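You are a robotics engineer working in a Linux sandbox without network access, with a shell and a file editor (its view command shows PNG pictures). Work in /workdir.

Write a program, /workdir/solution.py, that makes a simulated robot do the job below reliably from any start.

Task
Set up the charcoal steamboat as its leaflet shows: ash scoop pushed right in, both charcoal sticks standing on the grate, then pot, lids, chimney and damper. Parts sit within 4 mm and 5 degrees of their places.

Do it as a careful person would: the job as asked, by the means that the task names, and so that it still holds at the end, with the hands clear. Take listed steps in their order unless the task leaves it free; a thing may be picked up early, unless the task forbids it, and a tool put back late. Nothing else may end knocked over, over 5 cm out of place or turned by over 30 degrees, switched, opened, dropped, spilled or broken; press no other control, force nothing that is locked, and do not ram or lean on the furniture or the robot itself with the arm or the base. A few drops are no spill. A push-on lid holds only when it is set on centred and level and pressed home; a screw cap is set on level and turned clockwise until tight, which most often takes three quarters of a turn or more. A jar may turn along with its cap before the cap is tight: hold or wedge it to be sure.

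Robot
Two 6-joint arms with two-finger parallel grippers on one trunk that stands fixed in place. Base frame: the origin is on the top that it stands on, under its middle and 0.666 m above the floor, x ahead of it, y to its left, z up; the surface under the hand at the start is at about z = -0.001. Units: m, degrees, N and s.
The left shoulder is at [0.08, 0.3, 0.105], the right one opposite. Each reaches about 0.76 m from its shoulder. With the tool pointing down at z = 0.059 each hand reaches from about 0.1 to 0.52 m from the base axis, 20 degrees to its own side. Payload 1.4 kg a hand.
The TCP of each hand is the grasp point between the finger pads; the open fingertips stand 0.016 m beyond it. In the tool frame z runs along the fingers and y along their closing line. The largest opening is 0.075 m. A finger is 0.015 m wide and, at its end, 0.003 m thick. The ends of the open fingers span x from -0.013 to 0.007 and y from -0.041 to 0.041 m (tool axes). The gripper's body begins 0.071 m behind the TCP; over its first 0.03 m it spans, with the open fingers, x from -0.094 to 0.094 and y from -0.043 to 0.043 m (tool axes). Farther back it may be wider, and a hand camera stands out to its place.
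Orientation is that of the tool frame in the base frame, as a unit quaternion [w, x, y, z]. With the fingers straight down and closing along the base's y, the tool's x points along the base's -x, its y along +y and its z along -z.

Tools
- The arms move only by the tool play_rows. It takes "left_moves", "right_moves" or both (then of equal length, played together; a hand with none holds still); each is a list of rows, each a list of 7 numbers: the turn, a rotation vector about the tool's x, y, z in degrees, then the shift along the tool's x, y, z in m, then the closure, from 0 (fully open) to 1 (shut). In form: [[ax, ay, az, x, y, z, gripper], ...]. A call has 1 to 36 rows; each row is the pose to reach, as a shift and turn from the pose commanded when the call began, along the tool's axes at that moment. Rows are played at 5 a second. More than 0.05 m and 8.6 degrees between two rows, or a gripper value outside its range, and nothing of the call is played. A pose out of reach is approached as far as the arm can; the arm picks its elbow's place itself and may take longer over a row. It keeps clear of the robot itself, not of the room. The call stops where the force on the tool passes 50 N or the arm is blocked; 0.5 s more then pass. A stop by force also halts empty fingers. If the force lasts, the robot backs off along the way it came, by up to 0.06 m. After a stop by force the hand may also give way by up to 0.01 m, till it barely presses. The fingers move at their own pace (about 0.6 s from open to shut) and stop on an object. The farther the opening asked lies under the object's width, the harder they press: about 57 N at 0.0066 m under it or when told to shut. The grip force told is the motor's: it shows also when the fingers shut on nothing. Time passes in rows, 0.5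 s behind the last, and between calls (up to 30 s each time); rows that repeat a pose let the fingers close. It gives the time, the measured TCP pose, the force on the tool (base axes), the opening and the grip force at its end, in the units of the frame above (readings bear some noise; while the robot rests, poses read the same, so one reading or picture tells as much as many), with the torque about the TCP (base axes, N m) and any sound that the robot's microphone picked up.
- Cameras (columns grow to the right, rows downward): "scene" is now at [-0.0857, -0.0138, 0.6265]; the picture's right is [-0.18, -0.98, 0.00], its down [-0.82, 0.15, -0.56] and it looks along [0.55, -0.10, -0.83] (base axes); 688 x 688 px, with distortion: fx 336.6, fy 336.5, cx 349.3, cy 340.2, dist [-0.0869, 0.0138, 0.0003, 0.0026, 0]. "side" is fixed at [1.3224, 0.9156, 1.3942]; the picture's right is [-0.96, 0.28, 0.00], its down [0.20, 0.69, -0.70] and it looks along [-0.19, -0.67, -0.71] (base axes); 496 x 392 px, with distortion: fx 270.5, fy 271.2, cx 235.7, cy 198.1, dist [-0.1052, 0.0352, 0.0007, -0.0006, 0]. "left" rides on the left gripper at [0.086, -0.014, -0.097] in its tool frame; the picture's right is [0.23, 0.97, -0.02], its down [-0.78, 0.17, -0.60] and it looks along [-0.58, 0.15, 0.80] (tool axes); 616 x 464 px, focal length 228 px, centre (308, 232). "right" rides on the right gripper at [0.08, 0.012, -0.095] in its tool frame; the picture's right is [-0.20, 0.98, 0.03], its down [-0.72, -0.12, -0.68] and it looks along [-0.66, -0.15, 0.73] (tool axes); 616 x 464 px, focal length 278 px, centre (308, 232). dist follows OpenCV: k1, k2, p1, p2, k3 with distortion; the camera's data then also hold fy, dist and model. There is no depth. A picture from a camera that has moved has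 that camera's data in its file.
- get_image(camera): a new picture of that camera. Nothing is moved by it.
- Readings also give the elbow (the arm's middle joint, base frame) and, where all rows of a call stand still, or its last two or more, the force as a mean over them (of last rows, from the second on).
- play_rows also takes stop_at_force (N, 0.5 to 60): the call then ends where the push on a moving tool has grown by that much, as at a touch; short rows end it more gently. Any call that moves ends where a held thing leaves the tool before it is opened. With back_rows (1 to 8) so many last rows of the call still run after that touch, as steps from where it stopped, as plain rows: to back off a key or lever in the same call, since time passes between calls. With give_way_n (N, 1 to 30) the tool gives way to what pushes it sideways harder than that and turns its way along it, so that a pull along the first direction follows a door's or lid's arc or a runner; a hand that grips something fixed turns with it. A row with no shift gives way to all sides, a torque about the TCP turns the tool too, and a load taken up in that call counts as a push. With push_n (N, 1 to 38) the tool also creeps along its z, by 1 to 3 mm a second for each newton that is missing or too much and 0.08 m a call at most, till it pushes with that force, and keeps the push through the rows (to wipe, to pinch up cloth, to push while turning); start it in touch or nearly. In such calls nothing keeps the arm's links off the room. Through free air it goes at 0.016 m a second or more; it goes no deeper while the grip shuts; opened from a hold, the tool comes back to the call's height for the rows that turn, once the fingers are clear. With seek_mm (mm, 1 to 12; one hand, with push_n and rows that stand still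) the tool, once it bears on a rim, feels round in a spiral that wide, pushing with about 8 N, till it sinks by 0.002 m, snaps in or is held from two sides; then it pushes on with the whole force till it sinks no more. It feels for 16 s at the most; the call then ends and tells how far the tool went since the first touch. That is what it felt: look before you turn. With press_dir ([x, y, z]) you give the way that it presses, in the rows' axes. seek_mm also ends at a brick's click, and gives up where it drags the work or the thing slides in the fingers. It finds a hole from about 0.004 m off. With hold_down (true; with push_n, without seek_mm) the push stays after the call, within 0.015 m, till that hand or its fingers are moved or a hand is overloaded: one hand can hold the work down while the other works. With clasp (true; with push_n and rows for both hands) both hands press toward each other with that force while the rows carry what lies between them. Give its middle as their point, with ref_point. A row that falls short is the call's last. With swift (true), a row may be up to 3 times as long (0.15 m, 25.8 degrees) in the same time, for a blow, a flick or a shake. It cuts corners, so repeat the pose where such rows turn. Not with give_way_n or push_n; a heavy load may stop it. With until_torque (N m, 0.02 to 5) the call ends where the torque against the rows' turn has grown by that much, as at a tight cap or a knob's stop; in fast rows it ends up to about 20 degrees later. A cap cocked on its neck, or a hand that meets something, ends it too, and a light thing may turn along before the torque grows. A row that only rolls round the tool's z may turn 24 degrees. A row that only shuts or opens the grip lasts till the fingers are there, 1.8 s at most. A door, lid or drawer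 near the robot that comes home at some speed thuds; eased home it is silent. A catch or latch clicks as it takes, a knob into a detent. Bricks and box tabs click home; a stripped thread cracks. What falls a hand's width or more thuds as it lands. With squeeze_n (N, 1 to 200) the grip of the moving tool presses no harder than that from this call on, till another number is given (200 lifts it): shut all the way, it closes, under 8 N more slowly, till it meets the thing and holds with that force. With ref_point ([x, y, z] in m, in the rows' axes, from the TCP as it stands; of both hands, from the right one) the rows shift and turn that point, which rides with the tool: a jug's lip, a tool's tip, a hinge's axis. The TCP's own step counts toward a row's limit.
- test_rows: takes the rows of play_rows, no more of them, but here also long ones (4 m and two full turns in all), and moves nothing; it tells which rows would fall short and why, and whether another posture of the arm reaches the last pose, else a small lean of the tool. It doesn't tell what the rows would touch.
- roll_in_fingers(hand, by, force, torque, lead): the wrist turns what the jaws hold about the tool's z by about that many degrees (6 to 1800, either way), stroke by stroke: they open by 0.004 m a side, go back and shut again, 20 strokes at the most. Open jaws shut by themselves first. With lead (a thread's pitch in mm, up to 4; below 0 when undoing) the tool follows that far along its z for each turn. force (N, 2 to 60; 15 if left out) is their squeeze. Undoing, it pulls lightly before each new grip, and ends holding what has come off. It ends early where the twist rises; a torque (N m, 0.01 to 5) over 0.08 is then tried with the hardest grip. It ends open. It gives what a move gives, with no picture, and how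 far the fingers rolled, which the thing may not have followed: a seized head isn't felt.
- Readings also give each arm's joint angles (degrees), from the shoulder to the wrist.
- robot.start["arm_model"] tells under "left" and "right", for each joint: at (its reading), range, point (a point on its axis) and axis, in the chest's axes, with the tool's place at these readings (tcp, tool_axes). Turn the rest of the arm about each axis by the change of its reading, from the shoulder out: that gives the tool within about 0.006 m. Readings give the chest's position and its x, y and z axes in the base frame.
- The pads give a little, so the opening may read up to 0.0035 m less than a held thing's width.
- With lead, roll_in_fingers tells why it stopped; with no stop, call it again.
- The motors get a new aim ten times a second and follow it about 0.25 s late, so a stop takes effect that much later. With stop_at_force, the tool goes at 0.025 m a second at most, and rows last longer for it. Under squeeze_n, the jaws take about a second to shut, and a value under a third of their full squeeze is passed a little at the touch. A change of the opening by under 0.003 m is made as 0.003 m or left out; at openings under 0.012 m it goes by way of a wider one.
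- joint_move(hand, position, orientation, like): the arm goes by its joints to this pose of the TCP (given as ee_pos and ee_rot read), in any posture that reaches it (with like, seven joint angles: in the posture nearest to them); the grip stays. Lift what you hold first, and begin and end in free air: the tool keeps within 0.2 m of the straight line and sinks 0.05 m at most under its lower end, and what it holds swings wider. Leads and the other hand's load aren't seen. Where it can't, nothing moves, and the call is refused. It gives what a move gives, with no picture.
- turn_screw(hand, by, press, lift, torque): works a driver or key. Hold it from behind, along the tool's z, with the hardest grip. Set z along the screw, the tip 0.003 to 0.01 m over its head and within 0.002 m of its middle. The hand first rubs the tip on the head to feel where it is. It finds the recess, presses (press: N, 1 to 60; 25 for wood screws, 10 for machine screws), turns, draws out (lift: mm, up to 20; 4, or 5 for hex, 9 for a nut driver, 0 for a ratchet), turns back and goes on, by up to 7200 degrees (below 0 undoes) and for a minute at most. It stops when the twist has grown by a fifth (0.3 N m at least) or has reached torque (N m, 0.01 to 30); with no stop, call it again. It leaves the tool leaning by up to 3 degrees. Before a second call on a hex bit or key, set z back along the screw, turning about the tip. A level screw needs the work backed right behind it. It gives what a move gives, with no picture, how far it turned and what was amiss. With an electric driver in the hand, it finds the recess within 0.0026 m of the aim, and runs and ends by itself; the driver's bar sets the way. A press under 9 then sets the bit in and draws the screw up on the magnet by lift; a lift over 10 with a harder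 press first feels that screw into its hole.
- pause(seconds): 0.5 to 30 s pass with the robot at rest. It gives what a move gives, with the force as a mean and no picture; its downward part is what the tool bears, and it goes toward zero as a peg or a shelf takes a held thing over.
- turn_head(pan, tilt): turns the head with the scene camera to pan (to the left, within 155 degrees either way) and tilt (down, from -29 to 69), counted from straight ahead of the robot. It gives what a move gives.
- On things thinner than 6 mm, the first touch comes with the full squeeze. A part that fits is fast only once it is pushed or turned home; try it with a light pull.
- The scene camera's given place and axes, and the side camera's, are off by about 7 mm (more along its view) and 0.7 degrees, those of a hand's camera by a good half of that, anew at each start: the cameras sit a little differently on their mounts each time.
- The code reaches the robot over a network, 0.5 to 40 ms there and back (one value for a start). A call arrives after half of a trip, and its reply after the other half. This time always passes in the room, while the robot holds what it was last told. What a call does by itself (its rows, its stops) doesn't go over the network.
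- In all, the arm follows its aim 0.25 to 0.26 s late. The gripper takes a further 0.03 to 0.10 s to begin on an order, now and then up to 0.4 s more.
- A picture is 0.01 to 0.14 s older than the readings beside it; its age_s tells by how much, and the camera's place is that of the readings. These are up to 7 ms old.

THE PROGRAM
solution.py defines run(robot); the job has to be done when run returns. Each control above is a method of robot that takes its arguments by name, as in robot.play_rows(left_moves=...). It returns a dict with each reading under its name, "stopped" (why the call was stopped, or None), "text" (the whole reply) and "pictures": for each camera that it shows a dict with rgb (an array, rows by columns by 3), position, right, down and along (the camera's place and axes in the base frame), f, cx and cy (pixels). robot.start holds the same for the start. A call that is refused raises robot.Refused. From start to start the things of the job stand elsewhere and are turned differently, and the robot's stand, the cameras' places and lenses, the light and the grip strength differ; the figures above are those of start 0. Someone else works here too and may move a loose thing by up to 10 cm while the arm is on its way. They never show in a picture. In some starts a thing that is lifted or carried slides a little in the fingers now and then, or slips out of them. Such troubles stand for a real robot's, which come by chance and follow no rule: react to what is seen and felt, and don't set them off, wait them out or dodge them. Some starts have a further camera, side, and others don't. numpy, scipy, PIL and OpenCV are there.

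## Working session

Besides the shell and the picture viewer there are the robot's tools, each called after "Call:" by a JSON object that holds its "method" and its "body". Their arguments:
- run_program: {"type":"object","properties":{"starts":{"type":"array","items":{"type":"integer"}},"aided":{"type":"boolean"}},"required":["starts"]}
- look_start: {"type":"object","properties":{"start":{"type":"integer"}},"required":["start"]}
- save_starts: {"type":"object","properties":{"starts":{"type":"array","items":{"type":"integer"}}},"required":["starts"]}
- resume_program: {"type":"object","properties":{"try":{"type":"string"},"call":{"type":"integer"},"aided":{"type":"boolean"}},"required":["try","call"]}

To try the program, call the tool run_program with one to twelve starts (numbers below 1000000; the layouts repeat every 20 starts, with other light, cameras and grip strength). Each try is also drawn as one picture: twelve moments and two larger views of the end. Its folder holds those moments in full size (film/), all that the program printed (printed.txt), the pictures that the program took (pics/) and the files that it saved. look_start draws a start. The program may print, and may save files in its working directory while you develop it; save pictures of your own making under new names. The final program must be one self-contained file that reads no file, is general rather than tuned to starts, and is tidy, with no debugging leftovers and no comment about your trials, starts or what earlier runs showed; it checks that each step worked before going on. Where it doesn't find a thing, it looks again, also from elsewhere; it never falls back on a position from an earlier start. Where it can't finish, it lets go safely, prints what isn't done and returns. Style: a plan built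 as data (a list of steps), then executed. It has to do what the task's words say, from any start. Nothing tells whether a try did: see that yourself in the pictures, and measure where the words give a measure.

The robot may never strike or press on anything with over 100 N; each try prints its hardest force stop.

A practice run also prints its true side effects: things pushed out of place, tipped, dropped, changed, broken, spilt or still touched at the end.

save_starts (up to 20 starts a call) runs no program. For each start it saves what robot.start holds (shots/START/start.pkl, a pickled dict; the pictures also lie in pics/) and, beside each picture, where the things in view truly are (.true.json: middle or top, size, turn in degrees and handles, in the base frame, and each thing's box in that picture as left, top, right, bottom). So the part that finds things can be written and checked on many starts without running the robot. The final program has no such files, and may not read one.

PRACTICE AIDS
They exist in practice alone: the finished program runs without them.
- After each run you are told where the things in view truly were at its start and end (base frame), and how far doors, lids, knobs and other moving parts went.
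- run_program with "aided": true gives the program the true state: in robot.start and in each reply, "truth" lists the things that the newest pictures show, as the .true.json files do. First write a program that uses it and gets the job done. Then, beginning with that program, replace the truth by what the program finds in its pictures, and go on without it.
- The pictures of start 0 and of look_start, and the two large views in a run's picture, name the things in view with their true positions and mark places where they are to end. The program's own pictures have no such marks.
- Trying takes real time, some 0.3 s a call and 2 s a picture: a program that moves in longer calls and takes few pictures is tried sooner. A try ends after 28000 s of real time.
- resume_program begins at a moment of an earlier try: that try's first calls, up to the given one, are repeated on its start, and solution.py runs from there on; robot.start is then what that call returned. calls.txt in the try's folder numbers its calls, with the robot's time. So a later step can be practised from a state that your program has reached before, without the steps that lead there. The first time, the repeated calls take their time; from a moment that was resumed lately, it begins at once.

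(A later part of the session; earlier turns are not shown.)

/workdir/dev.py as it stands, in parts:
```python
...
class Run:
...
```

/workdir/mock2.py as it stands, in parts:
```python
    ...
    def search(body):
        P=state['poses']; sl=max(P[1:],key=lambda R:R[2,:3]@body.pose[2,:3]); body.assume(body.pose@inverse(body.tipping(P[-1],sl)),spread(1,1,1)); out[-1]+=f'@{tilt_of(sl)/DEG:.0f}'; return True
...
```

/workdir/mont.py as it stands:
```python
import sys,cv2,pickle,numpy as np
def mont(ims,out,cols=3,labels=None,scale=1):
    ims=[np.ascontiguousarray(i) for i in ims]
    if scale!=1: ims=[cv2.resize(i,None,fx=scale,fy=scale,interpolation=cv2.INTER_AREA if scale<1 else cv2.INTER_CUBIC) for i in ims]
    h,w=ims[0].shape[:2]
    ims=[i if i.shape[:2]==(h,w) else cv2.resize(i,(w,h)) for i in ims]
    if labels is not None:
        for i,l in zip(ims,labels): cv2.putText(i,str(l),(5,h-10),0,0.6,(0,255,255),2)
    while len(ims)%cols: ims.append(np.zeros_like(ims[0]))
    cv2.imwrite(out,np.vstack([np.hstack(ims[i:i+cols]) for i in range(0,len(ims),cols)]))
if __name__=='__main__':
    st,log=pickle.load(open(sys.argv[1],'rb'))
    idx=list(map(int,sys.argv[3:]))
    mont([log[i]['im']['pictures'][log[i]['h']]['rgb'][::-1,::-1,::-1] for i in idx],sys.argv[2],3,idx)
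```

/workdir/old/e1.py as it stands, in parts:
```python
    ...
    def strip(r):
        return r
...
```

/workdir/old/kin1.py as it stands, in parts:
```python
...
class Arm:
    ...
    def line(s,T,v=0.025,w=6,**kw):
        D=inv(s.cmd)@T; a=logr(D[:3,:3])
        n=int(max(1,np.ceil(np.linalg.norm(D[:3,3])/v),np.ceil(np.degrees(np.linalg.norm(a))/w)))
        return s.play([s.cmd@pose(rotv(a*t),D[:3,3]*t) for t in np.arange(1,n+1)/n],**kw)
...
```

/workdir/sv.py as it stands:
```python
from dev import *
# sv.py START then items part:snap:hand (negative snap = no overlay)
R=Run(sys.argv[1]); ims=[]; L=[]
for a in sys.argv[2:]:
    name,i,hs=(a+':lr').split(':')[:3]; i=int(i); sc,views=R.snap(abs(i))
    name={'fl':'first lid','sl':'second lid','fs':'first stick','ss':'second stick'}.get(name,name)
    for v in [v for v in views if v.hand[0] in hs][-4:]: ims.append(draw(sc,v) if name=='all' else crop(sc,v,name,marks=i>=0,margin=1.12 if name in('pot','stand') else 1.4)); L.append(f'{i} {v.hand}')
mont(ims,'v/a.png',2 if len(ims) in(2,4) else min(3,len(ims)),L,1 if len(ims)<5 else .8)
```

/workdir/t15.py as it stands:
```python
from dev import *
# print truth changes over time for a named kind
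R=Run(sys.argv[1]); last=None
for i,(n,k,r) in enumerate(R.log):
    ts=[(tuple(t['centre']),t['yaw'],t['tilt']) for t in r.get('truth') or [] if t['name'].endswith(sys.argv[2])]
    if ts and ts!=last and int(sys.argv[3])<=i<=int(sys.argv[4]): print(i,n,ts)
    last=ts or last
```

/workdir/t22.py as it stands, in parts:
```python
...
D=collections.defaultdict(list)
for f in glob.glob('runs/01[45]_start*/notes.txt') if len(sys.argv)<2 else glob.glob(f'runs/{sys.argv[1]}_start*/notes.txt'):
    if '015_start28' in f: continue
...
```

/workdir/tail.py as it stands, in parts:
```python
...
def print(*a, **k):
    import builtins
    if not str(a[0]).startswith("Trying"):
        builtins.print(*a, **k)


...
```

```bash
cd /workdir && cat > t23.py <<'E'
from dev import *
import re
def tr(R,call,kind,near=None):
    out=None
    for n,k,r in R.log[max(0,call-4):call+1][::-1]+R.log[call:call+14]:
        ts=[t for t in r.get('truth') or [] if t['name'].endswith(kind)]
        if ts: return ' '.join(f"T({t['centre'][0]*1e3:.0f},{t['centre'][1]*1e3:.0f},{t['centre'][2]*1e3:.0f}|{t['yaw']:.0f},{t['tilt']:.0f})" for t in ts)
    return 'T?'
for a in sys.argv[1:]:
    R=Run(a); print('==',a); prev=None; rep=0; line=''
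    for l in open(R.dir+'/notes.txt'):
        if not re.search('DROP|MOVE|TROUBLE|found|RETREAT',l): continue
        c=int(l[1:].split()[0]); t=re.sub(r'\s+',' ',re.sub(r'(\d)\.\d?',r'\1',l.split('] ',1)[1])).strip()
        t=re.sub(r'^MOVE (.*) (l|r)\w+ cost (\w+) to .* tilt (\S+) width (\d+) slant (\d+) (\d+)',lambda m:f"M.{m[1].split()[-1][:3]}.{m[2]}/{m[3]}"+(f"({m[6]}>{m[7]})" if int(m[6])>4 else ''),t)
        t=re.sub(r'^TROUBLE the (first |second )?\w+ ','!',t)[:60]
        if t.startswith('!has left'): continue
        if t.startswith('!'): t=t[:16]
        if t.startswith('found'):
            m=re.match(r'found (.*) \[(.*)\] (\S+) (\S+)',t); t=f"F.{m[1].split()[-1][:3]}({m[2].strip()}|{m[3]},{m[4]}) "+tr(R,c-1,m[1].split()[-1])
        if t.startswith('DROP'): print(line[:520]); line=f'[{c}]'
        line+=' '+t
    print(line[:620])
E
python t23.py 29 20 21 22 25 26
```

```text
== 29
 M.sco.r/1
[34] DROP scoop 5 36 [ 336 -197 128] F.sco(294 -243 14|105,0) T(297,-245,25|106,0) M.sco.r/1 RETREAT RETREAT RETREAT !doesn't go home M.sco.r/1 RETREAT RETREAT RETREAT !doesn't go home M.sco.r/1 RETREAT M.gra.r/0
[361] DROP grate 14 21 [289 -74 174] TROUBLE no part is to be seen for the grate in the stand TROUBLE no part is to be seen for the grate in the stand TROUBLE no part is to be seen for the grate in the stand TROUBLE no part is to be seen for the grate in the stand TROUBLE no part is to be seen for the grate in the stand TROUBLE no part is to be seen for the grate in the stand TROUBLE no part is to be seen for the grate in the stand TROUBLE no part is to be seen for the grate in the stand TROUBLE no part is to be seen for the grate in the stand TROUBLE no part is to be seen for the grate in the stand TROUBLE no pa
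== 20
 M.sco.r/2
[35] DROP scoop 11 36 [ 274 -155 110] F.sco(248 -194 11|112,0) T(246,-194,22|113,0) M.sco.r/3 M.gra.r/0 M.sti.l/2
[123] DROP first stick 24 30 [288 -50 133] F.sti(140 39 2|120,90) T(138,39,11|-149,90) T(223,254,29|128,0) M.sti.l/2 !isn't where it  F.sti(244 188 19|7,0) T(138,39,11|-149,90) T(242,189,29|129,0) M.sti.l/2
[150] DROP second stick 11 19 [318 27 145] F.sti(304 74 19|-8,0) T(138,39,11|-149,90) T(302,76,29|112,0) M.sti.r/2 M.sti.l/6(90>90) !isn't where it  F.sti(140 39 1|120,90) T(138,39,11|-149,90) T(307,-97,72|149,0) M.sti.l/7(90>90) M.sti.r/3(89>180) M.pot.l/0
[281] DROP pot 11 15 [336 -32 216] TROUBLE no part is to be seen for the pot on the stand F.pot(396 33 48|81,0) T(394,36,59|81,2) M.pot.r/0 M.lid.r/0
[371] DROP first lid 23 36 [ 323 -220 215] F.lid(352 -237 13|-120,0) T(351,-236,23|-120,1) T(264,-363,21|-88,0) M.lid.r/0
[401] DROP second lid 17 22 [ 300 -196 209] F.lid(288 -237 24|-34,14) T(353,-235,21|-119,0) T(287,-236,33|-35,14) M.lid.r/0(14>0) M.lid.r/2 M.chi.r/0
[494] DROP chimney 13 19 [340 -97 278 ] F.chi(369 -88 145|0,0) T(367,-88,155|31,0) M.chi.r/0 M.dam.r/2
[561] DROP damper 15 22 [330 -84 282 ] F.dam(384 -81 128|-0,1) T(382,-80,138|128,0) M.dam.r/2
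== 21
 M.sco.r/2
[36] DROP scoop 32 36 [162 -40 191] F.sco(215 -69 4|59,177) T(212,-68,21|-124,0) M.sco.r/11(177>175) M.sco.l/7(173>60) RETREAT RETREAT RETREAT !doesn't go home !didn't stay whe F.sco(135 39 -2|-29,174) T(132,39,4|-33,174) M.sco.r/11(174>175) M.sco.l/7(175>60) F.sco(105 35 -0|-108,0) T(102,34,8|-107,0) M.sco.l/inf !can't be taken  F.sco(105 34 0|-108,0) T(102,34,8|-107,0) M.sco.l/inf !can't be taken  F.sco(105 34 0|-108,0) T(102,34,8|-107,0) M.sco.l/inf !can't be taken  F.sco(105 35 0|-107,0) T(102,34,8|-107,0) M.sco.l/inf !can't be taken  F.sco(105 34 0|-107,0) T(102,34,8|-107,0) M.sco.l/inf !can't be taken  F.sc
== 22
 M.sco.r/2 M.gra.l/0
[76] DROP grate 7 27 [256 122 112] F.gra(270 119 22|6,0) T(262,120,32|7,0) M.gra.l/0 M.sti.l/2
[125] DROP first stick 21 32 [284 58 169] F.sti(272 96 12|127,90) T(264,96,22|-24,90) T(278,278,30|99,0) M.sti.l/2
[145] DROP second stick 13 33 [252 176 171] F.sti(237 236 12|123,90) T(264,96,22|-24,90) T(228,236,22|34,90) M.sti.l/4(90>0) !arm was stopped M.sti.l/6(90>90) M.sti.l/3(89>0) M.sti.l/6(90>90) M.sti.l/2(90>0) M.pot.l/0
[281] DROP pot 12 18 [318 53 259] F.pot(342 125 59|-106,9) T(334,126,69|74,9) M.sti.l/3 !don't get down  M.sti.r/3 !isn't where it  TROUBLE no part is to be seen for the other charcoal stick o TROUBLE no part is to be seen for the other charcoal stick o TROUBLE no part is to be seen for the other charcoal stick o TROUBLE no part is to be seen for the other charcoal stick o TROUBLE no part is to be seen for the other charcoal stick o TROUBLE no part is to be seen for the other charcoal stick o TROUBLE no part is to be seen for the other charcoal stick o TROUBLE no part is to be seen for the other charcoal stick o 
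== 25
 M.sco.r/4 M.sco.r/2
[63] DROP scoop 36 36 [165 23 141] F.sco(213 -36 4|-178,177) T(217,-38,10|19,177) M.sco.l/8(177>60) !didn't stay whe F.sco(99 69 1|147,0) T(102,65,9|148,0) M.sco.r/3 M.gra.l/0
[165] DROP grate 9 26 [276 161 158 ] F.gra(282 183 26|-1,0) T(284,180,33|-1,0) M.gra.l/0 M.sti.l/1
[217] DROP first stick 10 22 [304 227 181] F.sti(299 273 24|29,0) T(301,270,31|30,0) T(152,387,18|-5,0) M.sti.l/1 M.sti.l/3
[273] DROP second stick 18 36 [261 313 140] F.sti(157 323 0|31,90) T(340,6,89|-86,0) T(158,319,6|-58,90) M.sti.l/7(90>0) M.sti.l/2 M.pot.l/0
[363] DROP pot 9 19 [385 178 309] F.pot(426 210 62|90,0) T(428,207,69|91,0) M.pot.l/0 M.lid.r/0
[424] DROP second lid 12 28 [ 430 -140 247] F.lid(478 -157 15|-67,0) T(483,-160,21|-67,0) T(353,-259,21|140,0) M.lid.r/0 M.lid.r/1
[479] DROP first lid 7 26 [ 373 -186 180] F.lid(350 -250 15|140,0) T(342,-22,168|3,0) T(355,-254,21|141,0) M.lid.r/1 M.chi.r/0
[538] DROP chimney 10 20 [450 -39 315] F.chi(530 39 27|50,96) T(534,37,32|-32,95) M.chi.r/13(95>95) M.chi.r/1(95>0) !isn't where it  F.chi(323 -213 26|-29,95) T(328,-218,32|-116,95) M.chi.r/1(95>0) M.dam.l/3 !don't get down  M.dam.l/7 M.dam.l/1
[687] DROP damper 22 25 [328 42 354] F.dam(593 282 7|0,0) T(595,281,13|-72,0) M.dam.l/inf !can't be taken  F.dam(592 283 6|0,0) T(595,281,13|-72,0) M.dam.l/inf !can't be taken  F.dam(593 283 7|0,0) T(595,281,13|-72,0) M.dam.l/inf !can't be taken  F.dam(592 283 7|0,0) T(595,281,13|-72,0) M.dam.l/inf !can't be taken  F.dam(593 283 7|0,0) T(595,281,13|-72,0) M.dam.l/inf !can't be taken  F.dam(593 283 7|0,0) T(595,281,13|-72,0) M.dam.l/inf !can't be taken  F.dam(593 283 7|0,0) T(595,281,13|-72,0) M.dam.l/inf !can't be taken  F.dam(593 283 6|-0,0) T(595,281,13|-72,0) TROUBLE no part is to be seen for the other half li
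== 26
 M.sco.r/2
[34] DROP scoop 26 36 [ 185 -109 221] F.sco(218 -154 14|-157,0) T(211,-154,24|-157,0) M.sco.r/2 M.gra.l/0 M.sti.l/2
[126] DROP first stick 18 34 [233 95 190] F.sti(96 37 1|66,90) T(119,194,11|95,90) T(88,37,11|-23,90) M.sti.l/3(90>0)
[144] DROP second stick 9 30 [187 148 81] F.sti(143 101 1|160,90) T(134,100,11|-109,90) T(88,37,11|-23,90) M.sti.l/4(90>0) !don't get down  M.sti.r/5(90>0) !hand can't get  M.sti.r/5(90>0) !hand can't get  M.sti.r/5(90>0) !hand can't get  M.sti.r/5(90>0) !hand can't get  M.sti.r/5(90>0) !hand can't get  M.sti.r/5(90>0) !hand can't get  M.sti.r/5(90>0) !hand can't get  M.sti.r/5(90>0) !hand can't get  M.sti.r/5(90>0) !hand can't get  M.sti.r/5(90>0) !hand can't get  M.sti.r/5(90>0) !hand can't get 
```

```bash
cd /workdir && cat > nf.sh <<'E'
d=$(ls -d runs/*_start$1 runs/$1 2>/dev/null | tail -1)
awk -F'[][ ]' -v a=$2 -v b=$3 '$2>=a && $2<=b' $d/notes.txt | grep -v "${4:- look }" | sed -E 's/ [0-9]+s\]/]/; s/ +/ /g' | cut -c1-${5:-100}
E
sh nf.sh 29 66 108 " look \|glide"; python t15.py 29 scoop 66 110; python t15.py 29 stand 30 360 | head
```

```text
[70] line up [-0.5 1.5 -0.2] 0.7
[73] line up [0.2 0.2 0. ] 1.7
[76] line up [ 0.1 0.7 -0.9] 1.2
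[79] line up [-0.9 2.3 -1.8] 1.0
[82] line up [-0.7 2. -0.5] 0.9
[85] line up [-0.5 -1.1 1. ] 0.6
[88] line up [-0.3 -1.5 -0.7] 0.4
[91] line up [-6.3 -2.4 -2.2] 1.6
[91] RETREAT
[99] line up [-0.7 -1.1 -0.9] 1.0
[102] line up [-1. 0.8 -0.7] 0.4
[105] line up [-1. 0.5 -1.5] 0.6
[108] line up [-0.3 -0.1 -0.2] 0.5
66 play_rows [((0.198, -0.119, 0.116), -84.0, 0)]
67 play_rows [((0.2, -0.119, 0.042), -84.0, 0)]
70 play_rows [((0.201, -0.119, 0.041), -84.0, 0)]
73 play_rows [((0.201, -0.119, 0.041), -84.0, 2)]
76 play_rows [((0.214, -0.117, 0.039), -84.0, 3)]
79 play_rows [((0.214, -0.117, 0.041), -84.0, 2)]
82 play_rows [((0.214, -0.119, 0.041), -84.0, 2)]
85 play_rows [((0.214, -0.119, 0.04), -84.0, 3)]
88 play_rows [((0.22, -0.118, 0.04), -85.0, 2)]
91 play_rows [((0.217, -0.119, 0.04), -84.0, 3)]
92 play_rows [((0.203, -0.118, 0.043), -84.0, 2)]
93 play_rows [((0.201, -0.12, 0.116), -85.0, 1)]
96 play_rows [((0.2, -0.12, 0.041), -84.0, 1)]
99 play_rows [((0.213, -0.118, 0.04), -84.0, 2)]
102 play_rows [((0.214, -0.118, 0.04), -84.0, 2)]
105 play_rows [((0.214, -0.119, 0.041), -84.0, 2)]
108 play_rows [((0.22, -0.119, 0.039), -85.0, 2)]
```

```bash
cd /workdir && sh nf.sh 29 60 91 "glide\|line" 130; python sv.py 29 scoop:44 scoop:-44
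```

```text
[60] opening 22.4 for 21.6
[62] look 28 r boar:9 stan:9 fid:8 sid:9 scoo*:7 chim:9
[66] look 30 l r boar:8/6 stan:8/9 pot:8/9 sid:6/- scoo*:6/8 chim:7/- damp:-/7 ftic:-/8
[70] look 32 l r boar:7/7 stan:7/9 pot:8/7 sid:6/- grat:-/8 scoo*:6/7 chim:7/- ftic:-/7
[73] look 34 l r boar:7/6 stan:7/9 pot:8/7 sid:6/- grat:-/8 scoo*:6/8 chim:7/- ftic:-/7
[76] look 36 l r boar:7/6 stan:7/9 pot:8/8 sid:6/- scoo*:6/8 chim:7/-
[79] look 38 l r boar:7/7 stan:7/9 pot:8/8 sid:6/- scoo*:6/7 chim:7/-
[82] look 40 l r boar:7/7 stan:7/9 pot:8/8 sid:6/- scoo*:6/8 chim:7/-
[85] look 42 l r boar:7/6 stan:7/9 pot:8/8 sid:6/- scoo*:6/7 chim:8/-
[88] look 44 l r boar:7/6 stan:7/9 pot:8/8 sid:6/- scoo*:6/7 chim:7/-
[91] look 46 l r boar:7/6 stan:7/9 pot:8/7 sid:6/- scoo*:6/8 chim:8/-
[91] RETREAT
```

View /workdir/v/a.png

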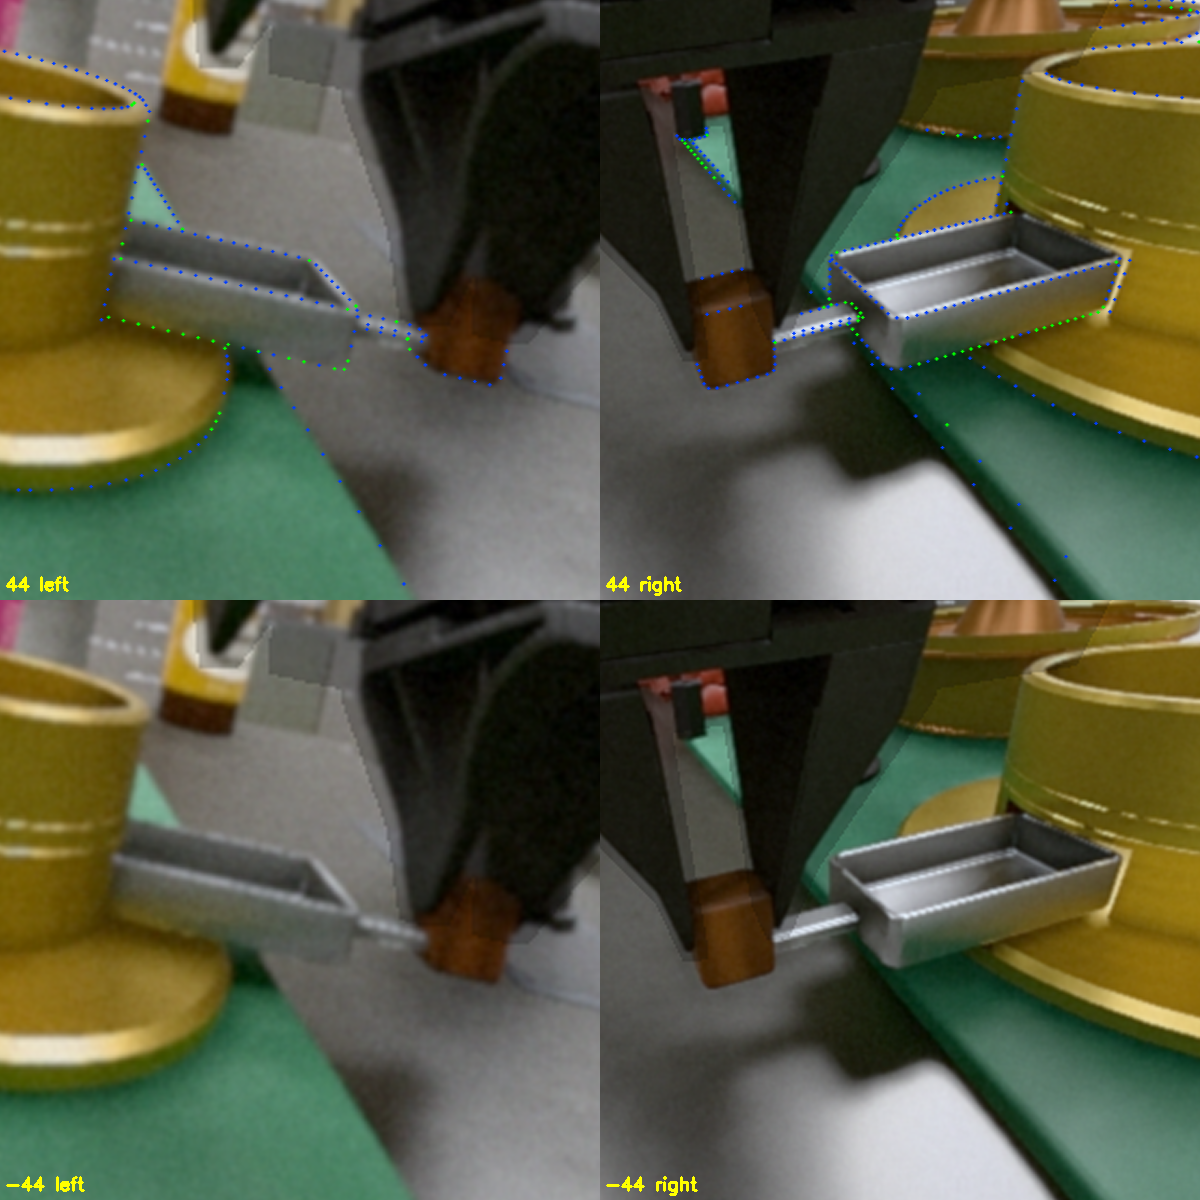

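```bash
cd /workdir && ls && wc -l src/*.py && cat build.py && cat src/a_geom.py src/b_solids.py
```

```text
ba.py
build.py
crop.py
dev.py
e1.py
e2.py
ed.py
ev.py
kfit.py
mock.py
mock2.py
mont.py
nf.sh
off.py
old
pics
refine.py
rt.py
runs
shapes0.py
shapes1.py
shots
solution.py
src
start0
sv.py
t1.py
t10.py
t11.py
t12.py
t13.py
t14.py
t15.py
t16.py
t17.py
t18.py
t19.py
t2.py
t20.py
t21.py
t22.py
t23.py
t3.py
t4.py
t5.py
t6.py
t7.py
t8.py
t9.py
tail.py
v
    98 src/a_geom.py
   151 src/b_solids.py
   106 src/c_parts.py
   116 src/d_arm.py
   159 src/e_vision.py
   459 src/f_scene.py
   291 src/g_plan.py
   188 src/h_robot.py
   387 src/i_job.py
  1955 total
import glob,sys
s=''.join(open(f).read() for f in sorted(glob.glob('src/?_*.py')))
if 'final' in sys.argv: s=''.join(l for l in s.splitlines(True) if '# DEV' not in l)
else: s+=open('tail.py').read()+f"\nMAXCALLS={sys.argv[1] if len(sys.argv)>1 else 900}\nDROPS={sys.argv[2:]}\n"
open('solution.py','w').write(s); compile(s,'solution.py','exec'); print(len(s.splitlines()),'lines')
import collections
import contextlib
import copy
import functools
import heapq
import itertools

import cv2
import numpy as np
from scipy.spatial import ConvexHull, KDTree
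from scipy.spatial.transform import Rotation

MM = 1e-3
DEG = np.pi / 180
X, Y, Z = np.eye(3)
HANDS = ("left", "right")


# ---------------------------------------------------------------- poses

def turn(vector):
    return cv2.Rodrigues(np.asarray(vector, float))[0]


def turn_vector(R):
    return Rotation.from_matrix(R).as_rotvec()


def pose(R=np.eye(3), p=(0, 0, 0)):
    T = np.eye(4)
    T[:3, :3], T[:3, 3] = R, p
    return T


def flat_pose(p, yaw=0.0):
    return pose(turn(Z * yaw), p)


def inverse(T):
    return pose(T[:3, :3].T, -T[:3, :3].T @ T[:3, 3])


def shifted(T, by):
    return pose(p=by) @ T


def nudge(twist):
    return pose(turn(twist[3:]), twist[:3])


def twist_between(A, B):
    """Shift and turn from A to B, in A's axes."""
    D = inverse(A) @ B
    return np.r_[D[:3, 3], turn_vector(D[:3, :3])]


def screws(T):
    """Columns: how a small shift along, or turn about, each axis of T moves the world's origin."""
    R = T[:3, :3]
    return np.block([[R, np.cross(T[:3, 3], R.T).T], [np.zeros((3, 3)), R]])


def apply(T, points):
    return np.asarray(points) @ T[:3, :3].T + T[:3, 3]


def norm(v):
    return np.sqrt(np.einsum("...i,...i", v, v))


def unit(v):
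    return v / np.maximum(norm(v), 1e-12)[..., None]


def wrap(angle, period=2 * np.pi):
    return (angle + period / 2) % period - period / 2


def heading(v):
    return np.arctan2(v[1], v[0])


def yaw_of(T):
    return np.arctan2(T[1, 0] - T[0, 1], T[0, 0] + T[1, 1])


def tilt_of(T):
    return np.arccos(np.clip(T[2, 2], -1, 1))


def circle(radius, z, count, at=(0, 0), span=(0, 360)):
    a = (span[0] + (np.arange(count) + 0.5) / count * (span[1] - span[0])) * DEG
    return np.c_[at[0] + radius * np.cos(a), at[1] + radius * np.sin(a), np.full(count, z)]


def corners(xs, ys, zs):
    return np.array(list(itertools.product(xs, ys, zs)), float)


# ---------------------------------------------------------------- solids

ANY, GREEN, BRASS, COPPER, WOOD, BLACK, STEEL = range(7)


class Lathe:
    """Solid of revolution. The profile lists (r, z, material of the next stretch) in mm,
    anticlockwise. With `cut`, only the side y < -cut is kept."""

    def __init__(self, profile, at=(0, 0), cut=None):
        profile = np.array(profile, float)
        self.a = profile[:, :2] * MM
        self.b = np.roll(self.a, -1, 0)
        self.material = profile[:, 2].astype(int)
        self.normal = unit((self.b - self.a)[:, ::-1] * [1, -1])
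        self.offset = (self.normal * self.a).sum(1)
        self.at = np.r_[at, 0] * MM
        self.cut = None if cut is None else cut * MM

    def cast(self, eye, rays):
        """Distance along each ray to the surface, and the material met."""
        o = eye - self.at
        (nr, nz), run = self.normal.T, self.b - self.a
        dx, dy, dz = rays.T[:, :, None]
        u, v = self.offset - nz * o[2], -nz * dz
        qa = nr ** 2 * (dx * dx + dy * dy) - v * v
        qb = nr ** 2 * (o[0] * dx + o[1] * dy) - u * v
        disc = qb * qb - qa * (nr ** 2 * (o[0] ** 2 + o[1] ** 2) - u * u)
        root = np.sqrt(np.maximum(disc, 0)) * (nr != 0)
        t = (np.array([root, -root]) - qb) / np.where(np.abs(qa) < 1e-14, 1e-14, qa)
        y = o[1] + t * dy
        r, z = np.hypot(o[0] + t * dx, y) - self.a[:, 0], o[2] + t * dz - self.a[:, 1]
        along = (r * run[:, 0] + z * run[:, 1]) / (run ** 2).sum(1)
        hit = (t > 0) & (along >= 0) & (along <= 1) & (np.abs(r * nr + z * nz) < 1e-6)
        if self.cut is not None:
            hit &= y < -self.cut
        t = np.where(hit, t, np.inf).min(0)
        return t.min(1), self.material[t.argmin(1)]

    def distance(self, points):
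        p = points - self.at
        rz, run = np.c_[norm(p[:, :2]), p[:, 2]][:, None] - self.a, self.b - self.a
        along = np.clip((rz * run).sum(2) / (run ** 2).sum(1), 0, 1)
        gap = norm(rz - along[..., None] * run).min(1)
        return gap if self.cut is None else np.hypot(gap, np.maximum(p[:, 1] + self.cut, 0))

    def edges(self, eye, step):
        """Rows of point, tangent, outward direction and material along the outlines
        and the changes of material that an eye may see."""
        o = eye - self.at
        before = np.roll(np.arange(len(self.a)), 1)
        counts = np.where(self.a[:, 0] > 0, np.maximum(2 * np.pi * self.a[:, 0] / step, 12), 0).astype(int)
        i = np.repeat(np.arange(len(counts)), counts)
        angle = np.concatenate([np.linspace(0, 2 * np.pi, n, endpoint=False) for n in counts])
        out = np.c_[np.cos(angle), np.sin(angle), 0 * angle]
        local = np.c_[out @ o, np.full(len(i), o[2])]
        n0, n1 = self.normal[before[i]], self.normal[i]
        m0, m1 = self.material[before[i]], self.material[i]
        front0, front1 = ((n * (local - self.a[i])).sum(1) > 0 for n in (n0, n1))
        outline = (front0 != front1) & (n0[:, 0] * n1[:, 1] > n0[:, 1] * n1[:, 0])
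        side = np.where(outline[:, None], n0 + n1, self.b[i] - self.a[i])
        rows = [np.c_[out * self.a[i, :1] + Z * self.a[i, 1:], np.cross(Z, out),
                      out * side[:, :1] + Z * side[:, 1:], np.where(front0, m0, m1)
                      ][outline | (front0 & front1 & (m0 != m1))]]
        for a, b, (nr, nz), offset, material in zip(self.a, self.b, self.normal, self.offset, self.material):
            count = int(np.hypot(*(b - a)) / step + 0.5)
            reach, needed = nr * np.hypot(o[0], o[1]), offset - nz * o[2]
            if count and a[0] + b[0] > 0 and abs(needed) < abs(reach):
                rz = a + (b - a) * (np.arange(count)[:, None] + 0.5) / count
                for angle in heading(o) + np.arccos(needed / reach) * np.array([1, -1]):
                    frame = np.array([[np.cos(angle), np.sin(angle), 0], Z])
                    rest = np.r_[(b - a) @ frame, np.array([nr, nz]) @ frame, material]
                    rows.append(np.c_[rz @ frame, np.tile(rest, (count, 1))])
        rows = np.vstack(rows)
        if self.cut is not None:
            radii = np.arange(self.a[:, 0].min() + step / 2, self.a[:, 0].max() - step / 4, step)
            levels = [self.a[:, 1].max(), self.a[:, 1].min()][:1 + (o[1] > -self.cut)]
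            cut = corners(np.r_[radii, -radii], [-self.cut], levels)
            rest = np.tile(np.r_[X, Y, self.material[0]], (len(cut), 1))
            rows = np.vstack([rows[rows[:, 1] < -self.cut], np.c_[cut, rest]])
        rows[:, :3] += self.at
        return rows


class Hull:
    """Convex solid round the given points (mm)."""

    def __init__(self, points, material):
        self.points, self.material = np.array(points, float) * MM, material
        hull = ConvexHull(self.points)
        self.planes = np.unique(hull.equations.round(7), axis=0)
        ends, sides = [], []
        for face, others in enumerate(hull.neighbors):
            for k, other in enumerate(others):
                if face < other and hull.equations[face, :3] @ hull.equations[other, :3] < 0.99999:
                    ends.append(self.points[np.delete(hull.simplices[face], k)])
                    sides.append(hull.equations[[face, other]])
        self.ends, self.sides = np.array(ends), np.array(sides)

    def cast(self, eye, rays):
        slope = rays @ self.planes[:, :3].T
        t = -(self.planes @ np.r_[eye, 1]) / np.where(slope == 0, 1e-12, slope)
        enter, leave = np.where(slope < 0, t, 0).max(1), np.where(slope < 0, np.inf, t).min(1)
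        return np.where((enter < leave) & (enter > 0), enter, np.inf), np.full(len(rays), self.material)

    def distance(self, points):
        return (points @ self.planes[:, :3].T + self.planes[:, 3]).max(1)

    def edges(self, eye, step):
        front, normals = self.sides @ np.r_[eye, 1] > 0, self.sides[..., :3]
        crease = front.all(1) & ((normals[:, 0] * normals[:, 1]).sum(1) < 0.1)
        shown = crease | (front[:, 0] != front[:, 1])
        return along_lines(self.ends[shown], normals[shown].sum(1), self.material, step)


class Marks:
    """Straight creases (pairs of points, mm) that show on a surface but hide nothing."""

    def __init__(self, lines):
        self.ends = np.array(lines, float) * MM

    def cast(self, eye, rays):
        return np.full(len(rays), np.inf), np.full(len(rays), ANY)

    def distance(self, points):
        return np.full(len(points), np.inf)

    def edges(self, eye, step):
        return along_lines(self.ends, np.zeros((len(self.ends), 3)), ANY, step)


def along_lines(ends, outward, material, step):
    run = ends[:, 1] - ends[:, 0]
    counts = (norm(run) / step + 0.5).astype(int)
    i = np.repeat(np.arange(len(counts)), counts)
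    part = (np.arange(len(i)) - (np.cumsum(counts) - counts)[i] + 0.5) / counts[i]
    return np.c_[ends[i, 0] + run[i] * part[:, None], run[i], outward[i], np.full(len(i), material)]


def rod(a, b, radius, material):
    axis = unit(np.subtract(b, a, dtype=float))
    across = unit(np.cross(axis, Z if abs(axis[2]) < 0.9 else X))
    ring = circle(radius, 0, 8) @ np.array([across, np.cross(axis, across), axis])
    return Hull(np.vstack([ring + a, ring + b]), material)



def chamfered_box(half_width, ys, zs, chamfer, material):
    xs, inset = np.array([-half_width, half_width]), np.array([chamfer, -chamfer])
    return Hull(np.vstack([corners(xs, ys + inset, zs), corners(xs + inset, ys, zs)]), material)
```

```bash
cd /workdir && cat src/c_parts.py src/d_arm.py
```

```text
# ---------------------------------------------------------------- the parts' shapes (mm, before scaling)

# Bearings count within one period of the part, as it lies when turned by `lie` (a rotation vector in degrees).
Hold = collections.namedtuple("Hold", "centre width bearings cost lie", defaults=((0, 15), 0, 0 * X))
# A part can lie turned about the axis by the first angle. Let go at one of the others, it settles at the last.
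Rest = collections.namedtuple("Rest", "axis angles period", defaults=[360])


class Shape:
    """A kind of part: its solids, after how many degrees about z it looks the same (0: round),
    a spot in it and the colour by which it is found, where it can be held, how it can lie other than upright,
    whether it is the same upside down, and the height and radius of a floor in it."""

    def __init__(self, solids, period, spot, colour, holds=(), rests=(), reversible=False, floor=None):
        self.solids, self.period, self.spot, self.colour = solids, period * DEG, np.array(spot) * MM, colour
        self.rests = [([pose(turn(rest.axis * angle * DEG)) for angle in rest.angles], rest.period * DEG)
                      for rest in (Rest(X, [0], period), *rests)]
        self.holds, self.reversible, self.floor = holds, reversible, floor
        self.points = np.unique(np.vstack([solid.edges(eye, 8 * MM)[:, :3] for solid in solids
                                           for eye in (Z, -Z, X, -X)]).round(5), axis=0)
        self.low, self.high = self.points.min(0), self.points.max(0)
        self.middle = (self.low + self.high) / 2
        self.radius = norm(self.points - self.middle).max() + 4 * MM
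        self.sparse = self.points[np.unique((self.points * 5 / self.radius).round(), axis=0, return_index=True)[1]]

    def cast(self, eye, rays):
        depth, material = np.full(len(rays), np.inf), np.full(len(rays), ANY)
        near = np.flatnonzero(norm(np.cross(unit(rays), eye - self.middle)) < self.radius)
        for solid in self.solids if len(near) else ():
            t, met = solid.cast(eye, rays[near])
            first = t < depth[near]
            depth[near[first]], material[near[first]] = t[first], met[first]
        return depth, material

    def distance(self, points):
        gap = norm(np.maximum(np.maximum(self.low - points, points - self.high), 0))
        near = gap < 0.08
        if near.any():
            gap[near] = np.min([solid.distance(points[near]) for solid in self.solids], axis=0)
        return gap


def knob(z, at=(0, 0)):
    outline = (0, 0), (5.5, 0), (5.5, 4), (10.4, 8.7), (10.4, 20.3), (8, 23), (0, 23)
    return Lathe([(r, z + up, WOOD) for r, up in outline], at)


def of(material, *outline):
    return [(r, z, material) for r, z in outline]


BOARD = Shape([Hull(corners((-355, 355), (-160, 160), (-11.3, 0)), GREEN)], 180, (0, 0, 0), GREEN)
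STAND = Shape(
    [Lathe(of(BRASS, (0, 0), (82, 0), (84.7, 2), (84.7, 9.1), (82, 11.8), (50.1, 11.8), (50.1, 72.2), (48.2, 74.3),
              (45.3, 74.3), (45.3, 44.7), (34.8, 44.7), (34.8, 38), (45, 38), (45, 11.8), (0, 11.8))),
     Marks([[(x, -45.2, 12), (x, -45.2, 34)] for x in (-21.8, 21.8)]),
     Hull(corners((-23, 23), (22.2, 24.9), (11, 23.3)), BRASS)]
    + [Hull(corners((21.5 * s, 23.3 * s), (-38, 22.2), (11, 19.5)), BRASS) for s in (1, -1)],
    360, (0, 0, 30), BRASS, floor=(11.8, 85))
SCOOP = Shape(
    [chamfered_box(18.8, (-12.1, 60.4), (0.4, 17.7), 2, STEEL),
     chamfered_box(8.4, (-60.6, -40.4), (1.4, 26), 1.5, WOOD),
     Hull(corners((-3.8, 3.8), (-40.4, -12.1), (7.7, 9.2)), STEEL)],
    360, (0, -50.5, 16), WOOD,
    [Hold((0, -50.5, 15), 16.8, (90, 270)), Hold((0, -50.5, 20.5), 20.2, (0, 180), 0.3),
     Hold((0, -50.5, 11), 16.8, (90, 270), 1, -175 * X)]
    + [Hold((0, -50.5, 13.7), 24.6, (90, 270), 1, 90 * axis) for axis in (Y, -Y)],
    [Rest(-X, (175, 70, 60, 48, 0))] + [Rest(axis, (90, 50, 38, 22, 0)) for axis in (Y, -Y)])
GRATE = Shape(
    [Lathe(of(BLACK, (0, 0), (42.6, 0), (42.6, 5.5), (5.7, 5.5), (5.7, 46.3), (0, 46.3))),
     Marks([[(-x, s * y, 5.5), (x, s * y, 5.5)]
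            for s in (1, -1) for x, y in ((30, 15.1), (30, 19.7), (22, 27.7), (22, 32.3))])],
    180, (0, 0, 5), BLACK, [Hold((0, 0, 29), 11.4, range(0, 180, 15)), Hold((0, -31, 2.7), 5.5, (0, 180), 1, -90 * X)],
    [Rest(-X, (132, 58, 48, 38, 0))], floor=(5.5, 42))
STICK = Shape([Hull(np.vstack([circle(14.3, z, 6) for z in (0, 42.8)]), BLACK)], 60, (0, 0, 21.4), BLACK,
              [Hold((0, 0, 28), 24.8, [30]), Hold((0, 0, 31), 28.6, [0], 0.8), Hold((0, 0, 36), 28.6, [0], 2.2),
               Hold((0, 0, 21.4), 42.8, [90], 0.5, 90 * Y)],
              [Rest(Y, (90, 16, 0), 180)], reversible=True)
POT = Shape(
    [Lathe(of(COPPER, (0, 8.3), (52, 8.3), (52, 0), (56, 0), (56, 8.3))
           + of(BRASS, (80.2, 8.3), (94.5, 57), (102.4, 60.2), (103.1, 71), (100.5, 71))
           + of(COPPER, (100.4, 67.2), (100.4, 61.7), (91.2, 61.7), (77, 13), (46.8, 13), (46.8, 34.4), (36.6, 58),
                (42.5, 59), (43, 61.9), (34.8, 61.9))
           + of(BRASS, (22.6, 88), (27.8, 89.5), (27.8, 91.5))
           + of(COPPER, (22.9, 91.5), (22.9, 110), (19.7, 110.4), (19.5, 70), (0, 70)))]
    + [rod((s * 120.2, y, 50.5), end, 3.2, BRASS) for s in (1, -1)
       for y, end in ((19.5, (s * 120.2, -19.5, 50.5)), (19.5, (s * 92, 20.7, 47.5)), (-19.5, (s * 92, -20.7, 47.5)))],
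    180, (0, 0, 60), COPPER, [Hold((0, 0, 104), 45.8, range(0, 180, 15))], floor=(13, 85))
LID = Shape([Lathe(of(COPPER, (37.4, 0), (97.3, 0), (97.3, 3.3), (37.4, 3.3)), cut=1.5), knob(3.3, (0, -63.7))],
            360, (0, -63.7, 3), COPPER,
            [Hold((0, -63.7, 18), 20.8, range(0, 360, 15)), Hold((0, -86, 1.6), 3.3, (0, 180), 1, -90 * X),
             Hold((0, -67.3, 1.6), 59.9, (0, 180), 3, -180 * X)],
            [Rest(-X, (154, 62, 50, 38, 0))], floor=(3.3, 97))
CHIMNEY = Shape([Lathe(of(BRASS, (24, 0), (26.7, 0), (26.7, 24.9), (21.4, 57.3), (21.4, 70), (22.1, 71.5),
                          (22.1, 73.5), (18.8, 73.5), (18.5, 57), (24, 24)))],
                0, (0, 0, 35), BRASS,
                [Hold((0, 0, 64), 43.5), Hold((0, 0, 64), 43.5, (0, 180), 1, 95 * Y),
                 Hold((0, 0, 10), 53.4, [0], 1, 180 * Y)],
                [Rest(Y, (95, 20, 10, 0)), Rest(Y, (180, 135, 115, 95), 0)])
DAMPER = Shape([Lathe(of(COPPER, (0, 0), (16, 0), (16, 9.7), (23.9, 9.7), (23.9, 11.9), (0, 11.9))), knob(12.2)],
               0, (0, 0, 26), WOOD,
               [Hold((0, 0, 26.7), 20.8), Hold((0, 0, 27.5), 20.8, (0, 180), 2, 123 * Y),
                Hold((0, 0, 10.8), 47.8, (0, 180), 3, 123 * Y)],
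               [Rest(Y, (123, 62, 52, 42, 0))])


# ---------------------------------------------------------------- the arms' build

SIDE = {"left": 1, "right": -1}
BASE = {hand: pose(p=(0.06, 0.3 * side, 0.105)) for hand, side in SIDE.items()}
LINKS = np.array([[0, 0, 0], [20, 0, 0], [0, 0, 264], [245, 0, 60], [0, 0, -74], [0, 0, 0]]) * MM
AXES = np.array([Z, Y, Y, Y, X, Z])
LIMITS = np.array([[-148, -88, -63, -178, -88, -118], [148, 118, 85, -2, 88, 118]]) * DEG
DOWN = np.diag([-1.0, 1, -1])
FLANGE = pose(DOWN, (-0.044, 0, -0.1662))
FULL_OPENING = 0.075
# The mast and the arms' feet as upright rounded boxes: middle (x, y), half sides, radius, top.
POSTS = np.array([(0, 0, 0, 0, 35, 700), (0, 0, 0, 0, 55, 90)]
                 + [(60, y, *box) for y in (300, -300) for box in ((0, 0, 42, 60), (22, 85, 15, 48))]) * MM
FOOT_PLATE = np.array([0.05, 0.112])


def other(hand):
    return HANDS[1 - HANDS.index(hand)]


def mirrored(hand, q):
    """The left arm's joint pose, for either arm."""
    return q * np.array([SIDE[hand], 1, 1, 1, SIDE[hand], SIDE[hand]])


def chain(base, q):
    """Frames of the six joints and of the tool, for one or many joint poses."""
    q = np.asarray(q)
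    steps = np.tile(np.eye(4), q.shape + (1, 1))
    steps[..., :3, :3] = Rotation.from_rotvec((q[..., None] * AXES).reshape(-1, 3)).as_matrix().reshape(*q.shape, 3, 3)
    steps[..., :3, 3] = LINKS
    return np.array(list(itertools.accumulate([base, *np.moveaxis(steps, -3, 0), FLANGE], np.matmul))[1:])


def joints_for(base, tools):
    """Joint angles for one or many tool poses; they pass the limits where it is out of reach."""
    W = inverse(base) @ tools @ inverse(FLANGE)
    swing = np.arctan2(W[..., 1, 3], W[..., 0, 3])
    c, s = np.cos(swing)[..., None], np.sin(swing)[..., None]
    out, across, up = c * W[..., 0, :] + s * W[..., 1, :], c * W[..., 1, :] - s * W[..., 0, :], W[..., 2, :]
    pitch = np.arctan2(out[..., 2], up[..., 2])
    r = out[..., 3] - LINKS[1, 0] - LINKS[4, 2] * np.sin(pitch)
    z = up[..., 3] - LINKS[4, 2] * np.cos(pitch)
    a, b, d = norm(LINKS[2]), norm(LINKS[3]), np.hypot(r, z)
    shoulder = np.arctan2(r, z) - np.arccos(np.clip((a * a + d * d - b * b) / (2 * a * d), -1, 1))
    elbow = np.arcsin(np.clip((a * a + b * b - d * d) / (2 * a * b), -1, 1)) + heading(LINKS[3, ::2])
    lean, roll = -np.arcsin(np.clip(across[..., 2], -1, 1)), np.arctan2(across[..., 0], across[..., 1])
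    return np.stack([swing, shoulder, elbow, pitch - shoulder - elbow, lean, roll], -1)


def slack(q):
    """Least distance of any joint from its limit."""
    return np.minimum(q - LIMITS[0], LIMITS[1] - q).min(-1)


def tool_axes(bearing, tilt):
    """Fingers closing level and pointing down, tipped toward the bearing by the tilt."""
    return turn(Z * bearing) @ turn(-Y * tilt) @ DOWN


def both_fingers(points, opening):
    """Points of one finger (y counted from its pad) on either side of the tool."""
    return [(points + Y * opening / 2) * [1, side, 1] for side in (1, -1)]


def beads(a, b, radius):
    """Spheres (x, y, z, radius) along a line given in mm."""
    count = int(norm(np.subtract(b, a)) / (1.4 * radius) + 1.99)
    return np.c_[np.linspace(a, b, count), np.full(count, radius)] * MM


FINGER_OUTLINE = np.array([(6.7, 25.2, -55.3), (6.9, 7.3, -13.1), (6.8, 2.5, 13.9), (5.8, 0, 14.4),
                           (-6.3, -0.6, 11.2), (-50.2, 2.2, -36.9)]) * MM
FINGER_WAIST = corners((6.9, -28.4), (1, 7.3), [-13.1]) * MM
FINGER_PIECES = [np.vstack([FINGER_WAIST, corners((6.5, -6.3), (-0.5, 2.5), [14]) * MM]),
                 np.vstack([FINGER_WAIST, corners((7, -70), (3.5, 25.5), (-55, -75)) * MM])]
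PALM = corners((12, -60), (-62, 62), (-60, -110)) * MM
FINGER_BEADS = np.vstack([beads((6.8 - r, y + r, z), (far + r, y + r, z), r) for z, far, y, r in (
    (14, -8, 0, 1.7), (11, -11, 0, 1.8), (7, -15, 0, 2), (2, -19, 0.2, 2.3), (-4, -24, 0.5, 2.8),
    (-11, -30, 0.8, 3.4), (-19, -37, 1, 4.6), (-29, -52, 1.5, 6.6), (-41, -78, 2, 9), (-57, -102, 2, 12))])
LINK_BEADS = {
    1: beads((0, 0, 70), (0, 0, 264), 45),
    2: np.vstack([beads((0, 0, 60), (245, 0, 60), 42)]),
    3: beads((0, 0, -30), (65, 0, -74), 34),
    6: np.vstack([beads((-44, 0, -105), (-44, 0, -170), 33), beads((-15, 0, -120), (55, 0, -115), 14)]
                 + [beads((-2, y, -76), (-85, y, -76), 15) for y in (-38, -13, 13, 38)])}


def hand_beads(hand, opening):
    fingers = np.c_[np.vstack(both_fingers(FINGER_BEADS[:, :3], opening)), np.tile(FINGER_BEADS[:, 3], 2)]
    camera = np.array([83, -16 * SIDE[hand], -106, 17]) * MM
    return np.vstack([fingers, LINK_BEADS[6], camera])


def moved_beads(poses, spheres):
    """The spheres at one or many poses."""
    moved = np.c_[spheres[:, :3], np.ones(len(spheres))] @ np.swapaxes(poses, -1, -2)
    moved[..., 3] = spheres[:, 3]
    return moved


def post_gap(points):
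    beside = norm(np.maximum(np.abs(points[..., None, :2] - POSTS[:, :2]) - POSTS[:, 2:4], 0)) - POSTS[:, 4]
    return np.maximum(beside, points[..., 2:] - POSTS[:, 5]).min(-1)


def shoulder_gap(base, q, spheres):
    """For each joint pose, how near its row of spheres comes to that arm's shoulder and upper arm."""
    x, y, z = np.moveaxis(spheres[..., :3] - base[:3, 3], -1, 0)
    c, s = np.cos(q[..., None]), np.sin(q[..., None])
    out, across = x * c[..., 0, :] + y * s[..., 0, :] - LINKS[1, 0], y * c[..., 0, :] - x * s[..., 0, :]
    along = np.clip(out * s[..., 1, :] + z * c[..., 1, :], 0, LINKS[2, 2])
    radial = np.hypot(out - along * s[..., 1, :], z - along * c[..., 1, :])
    return (np.hypot(np.maximum(radial - 0.034, 0), np.maximum(np.abs(across) - 0.035, 0)) - spheres[..., 3]).min(-1)
```

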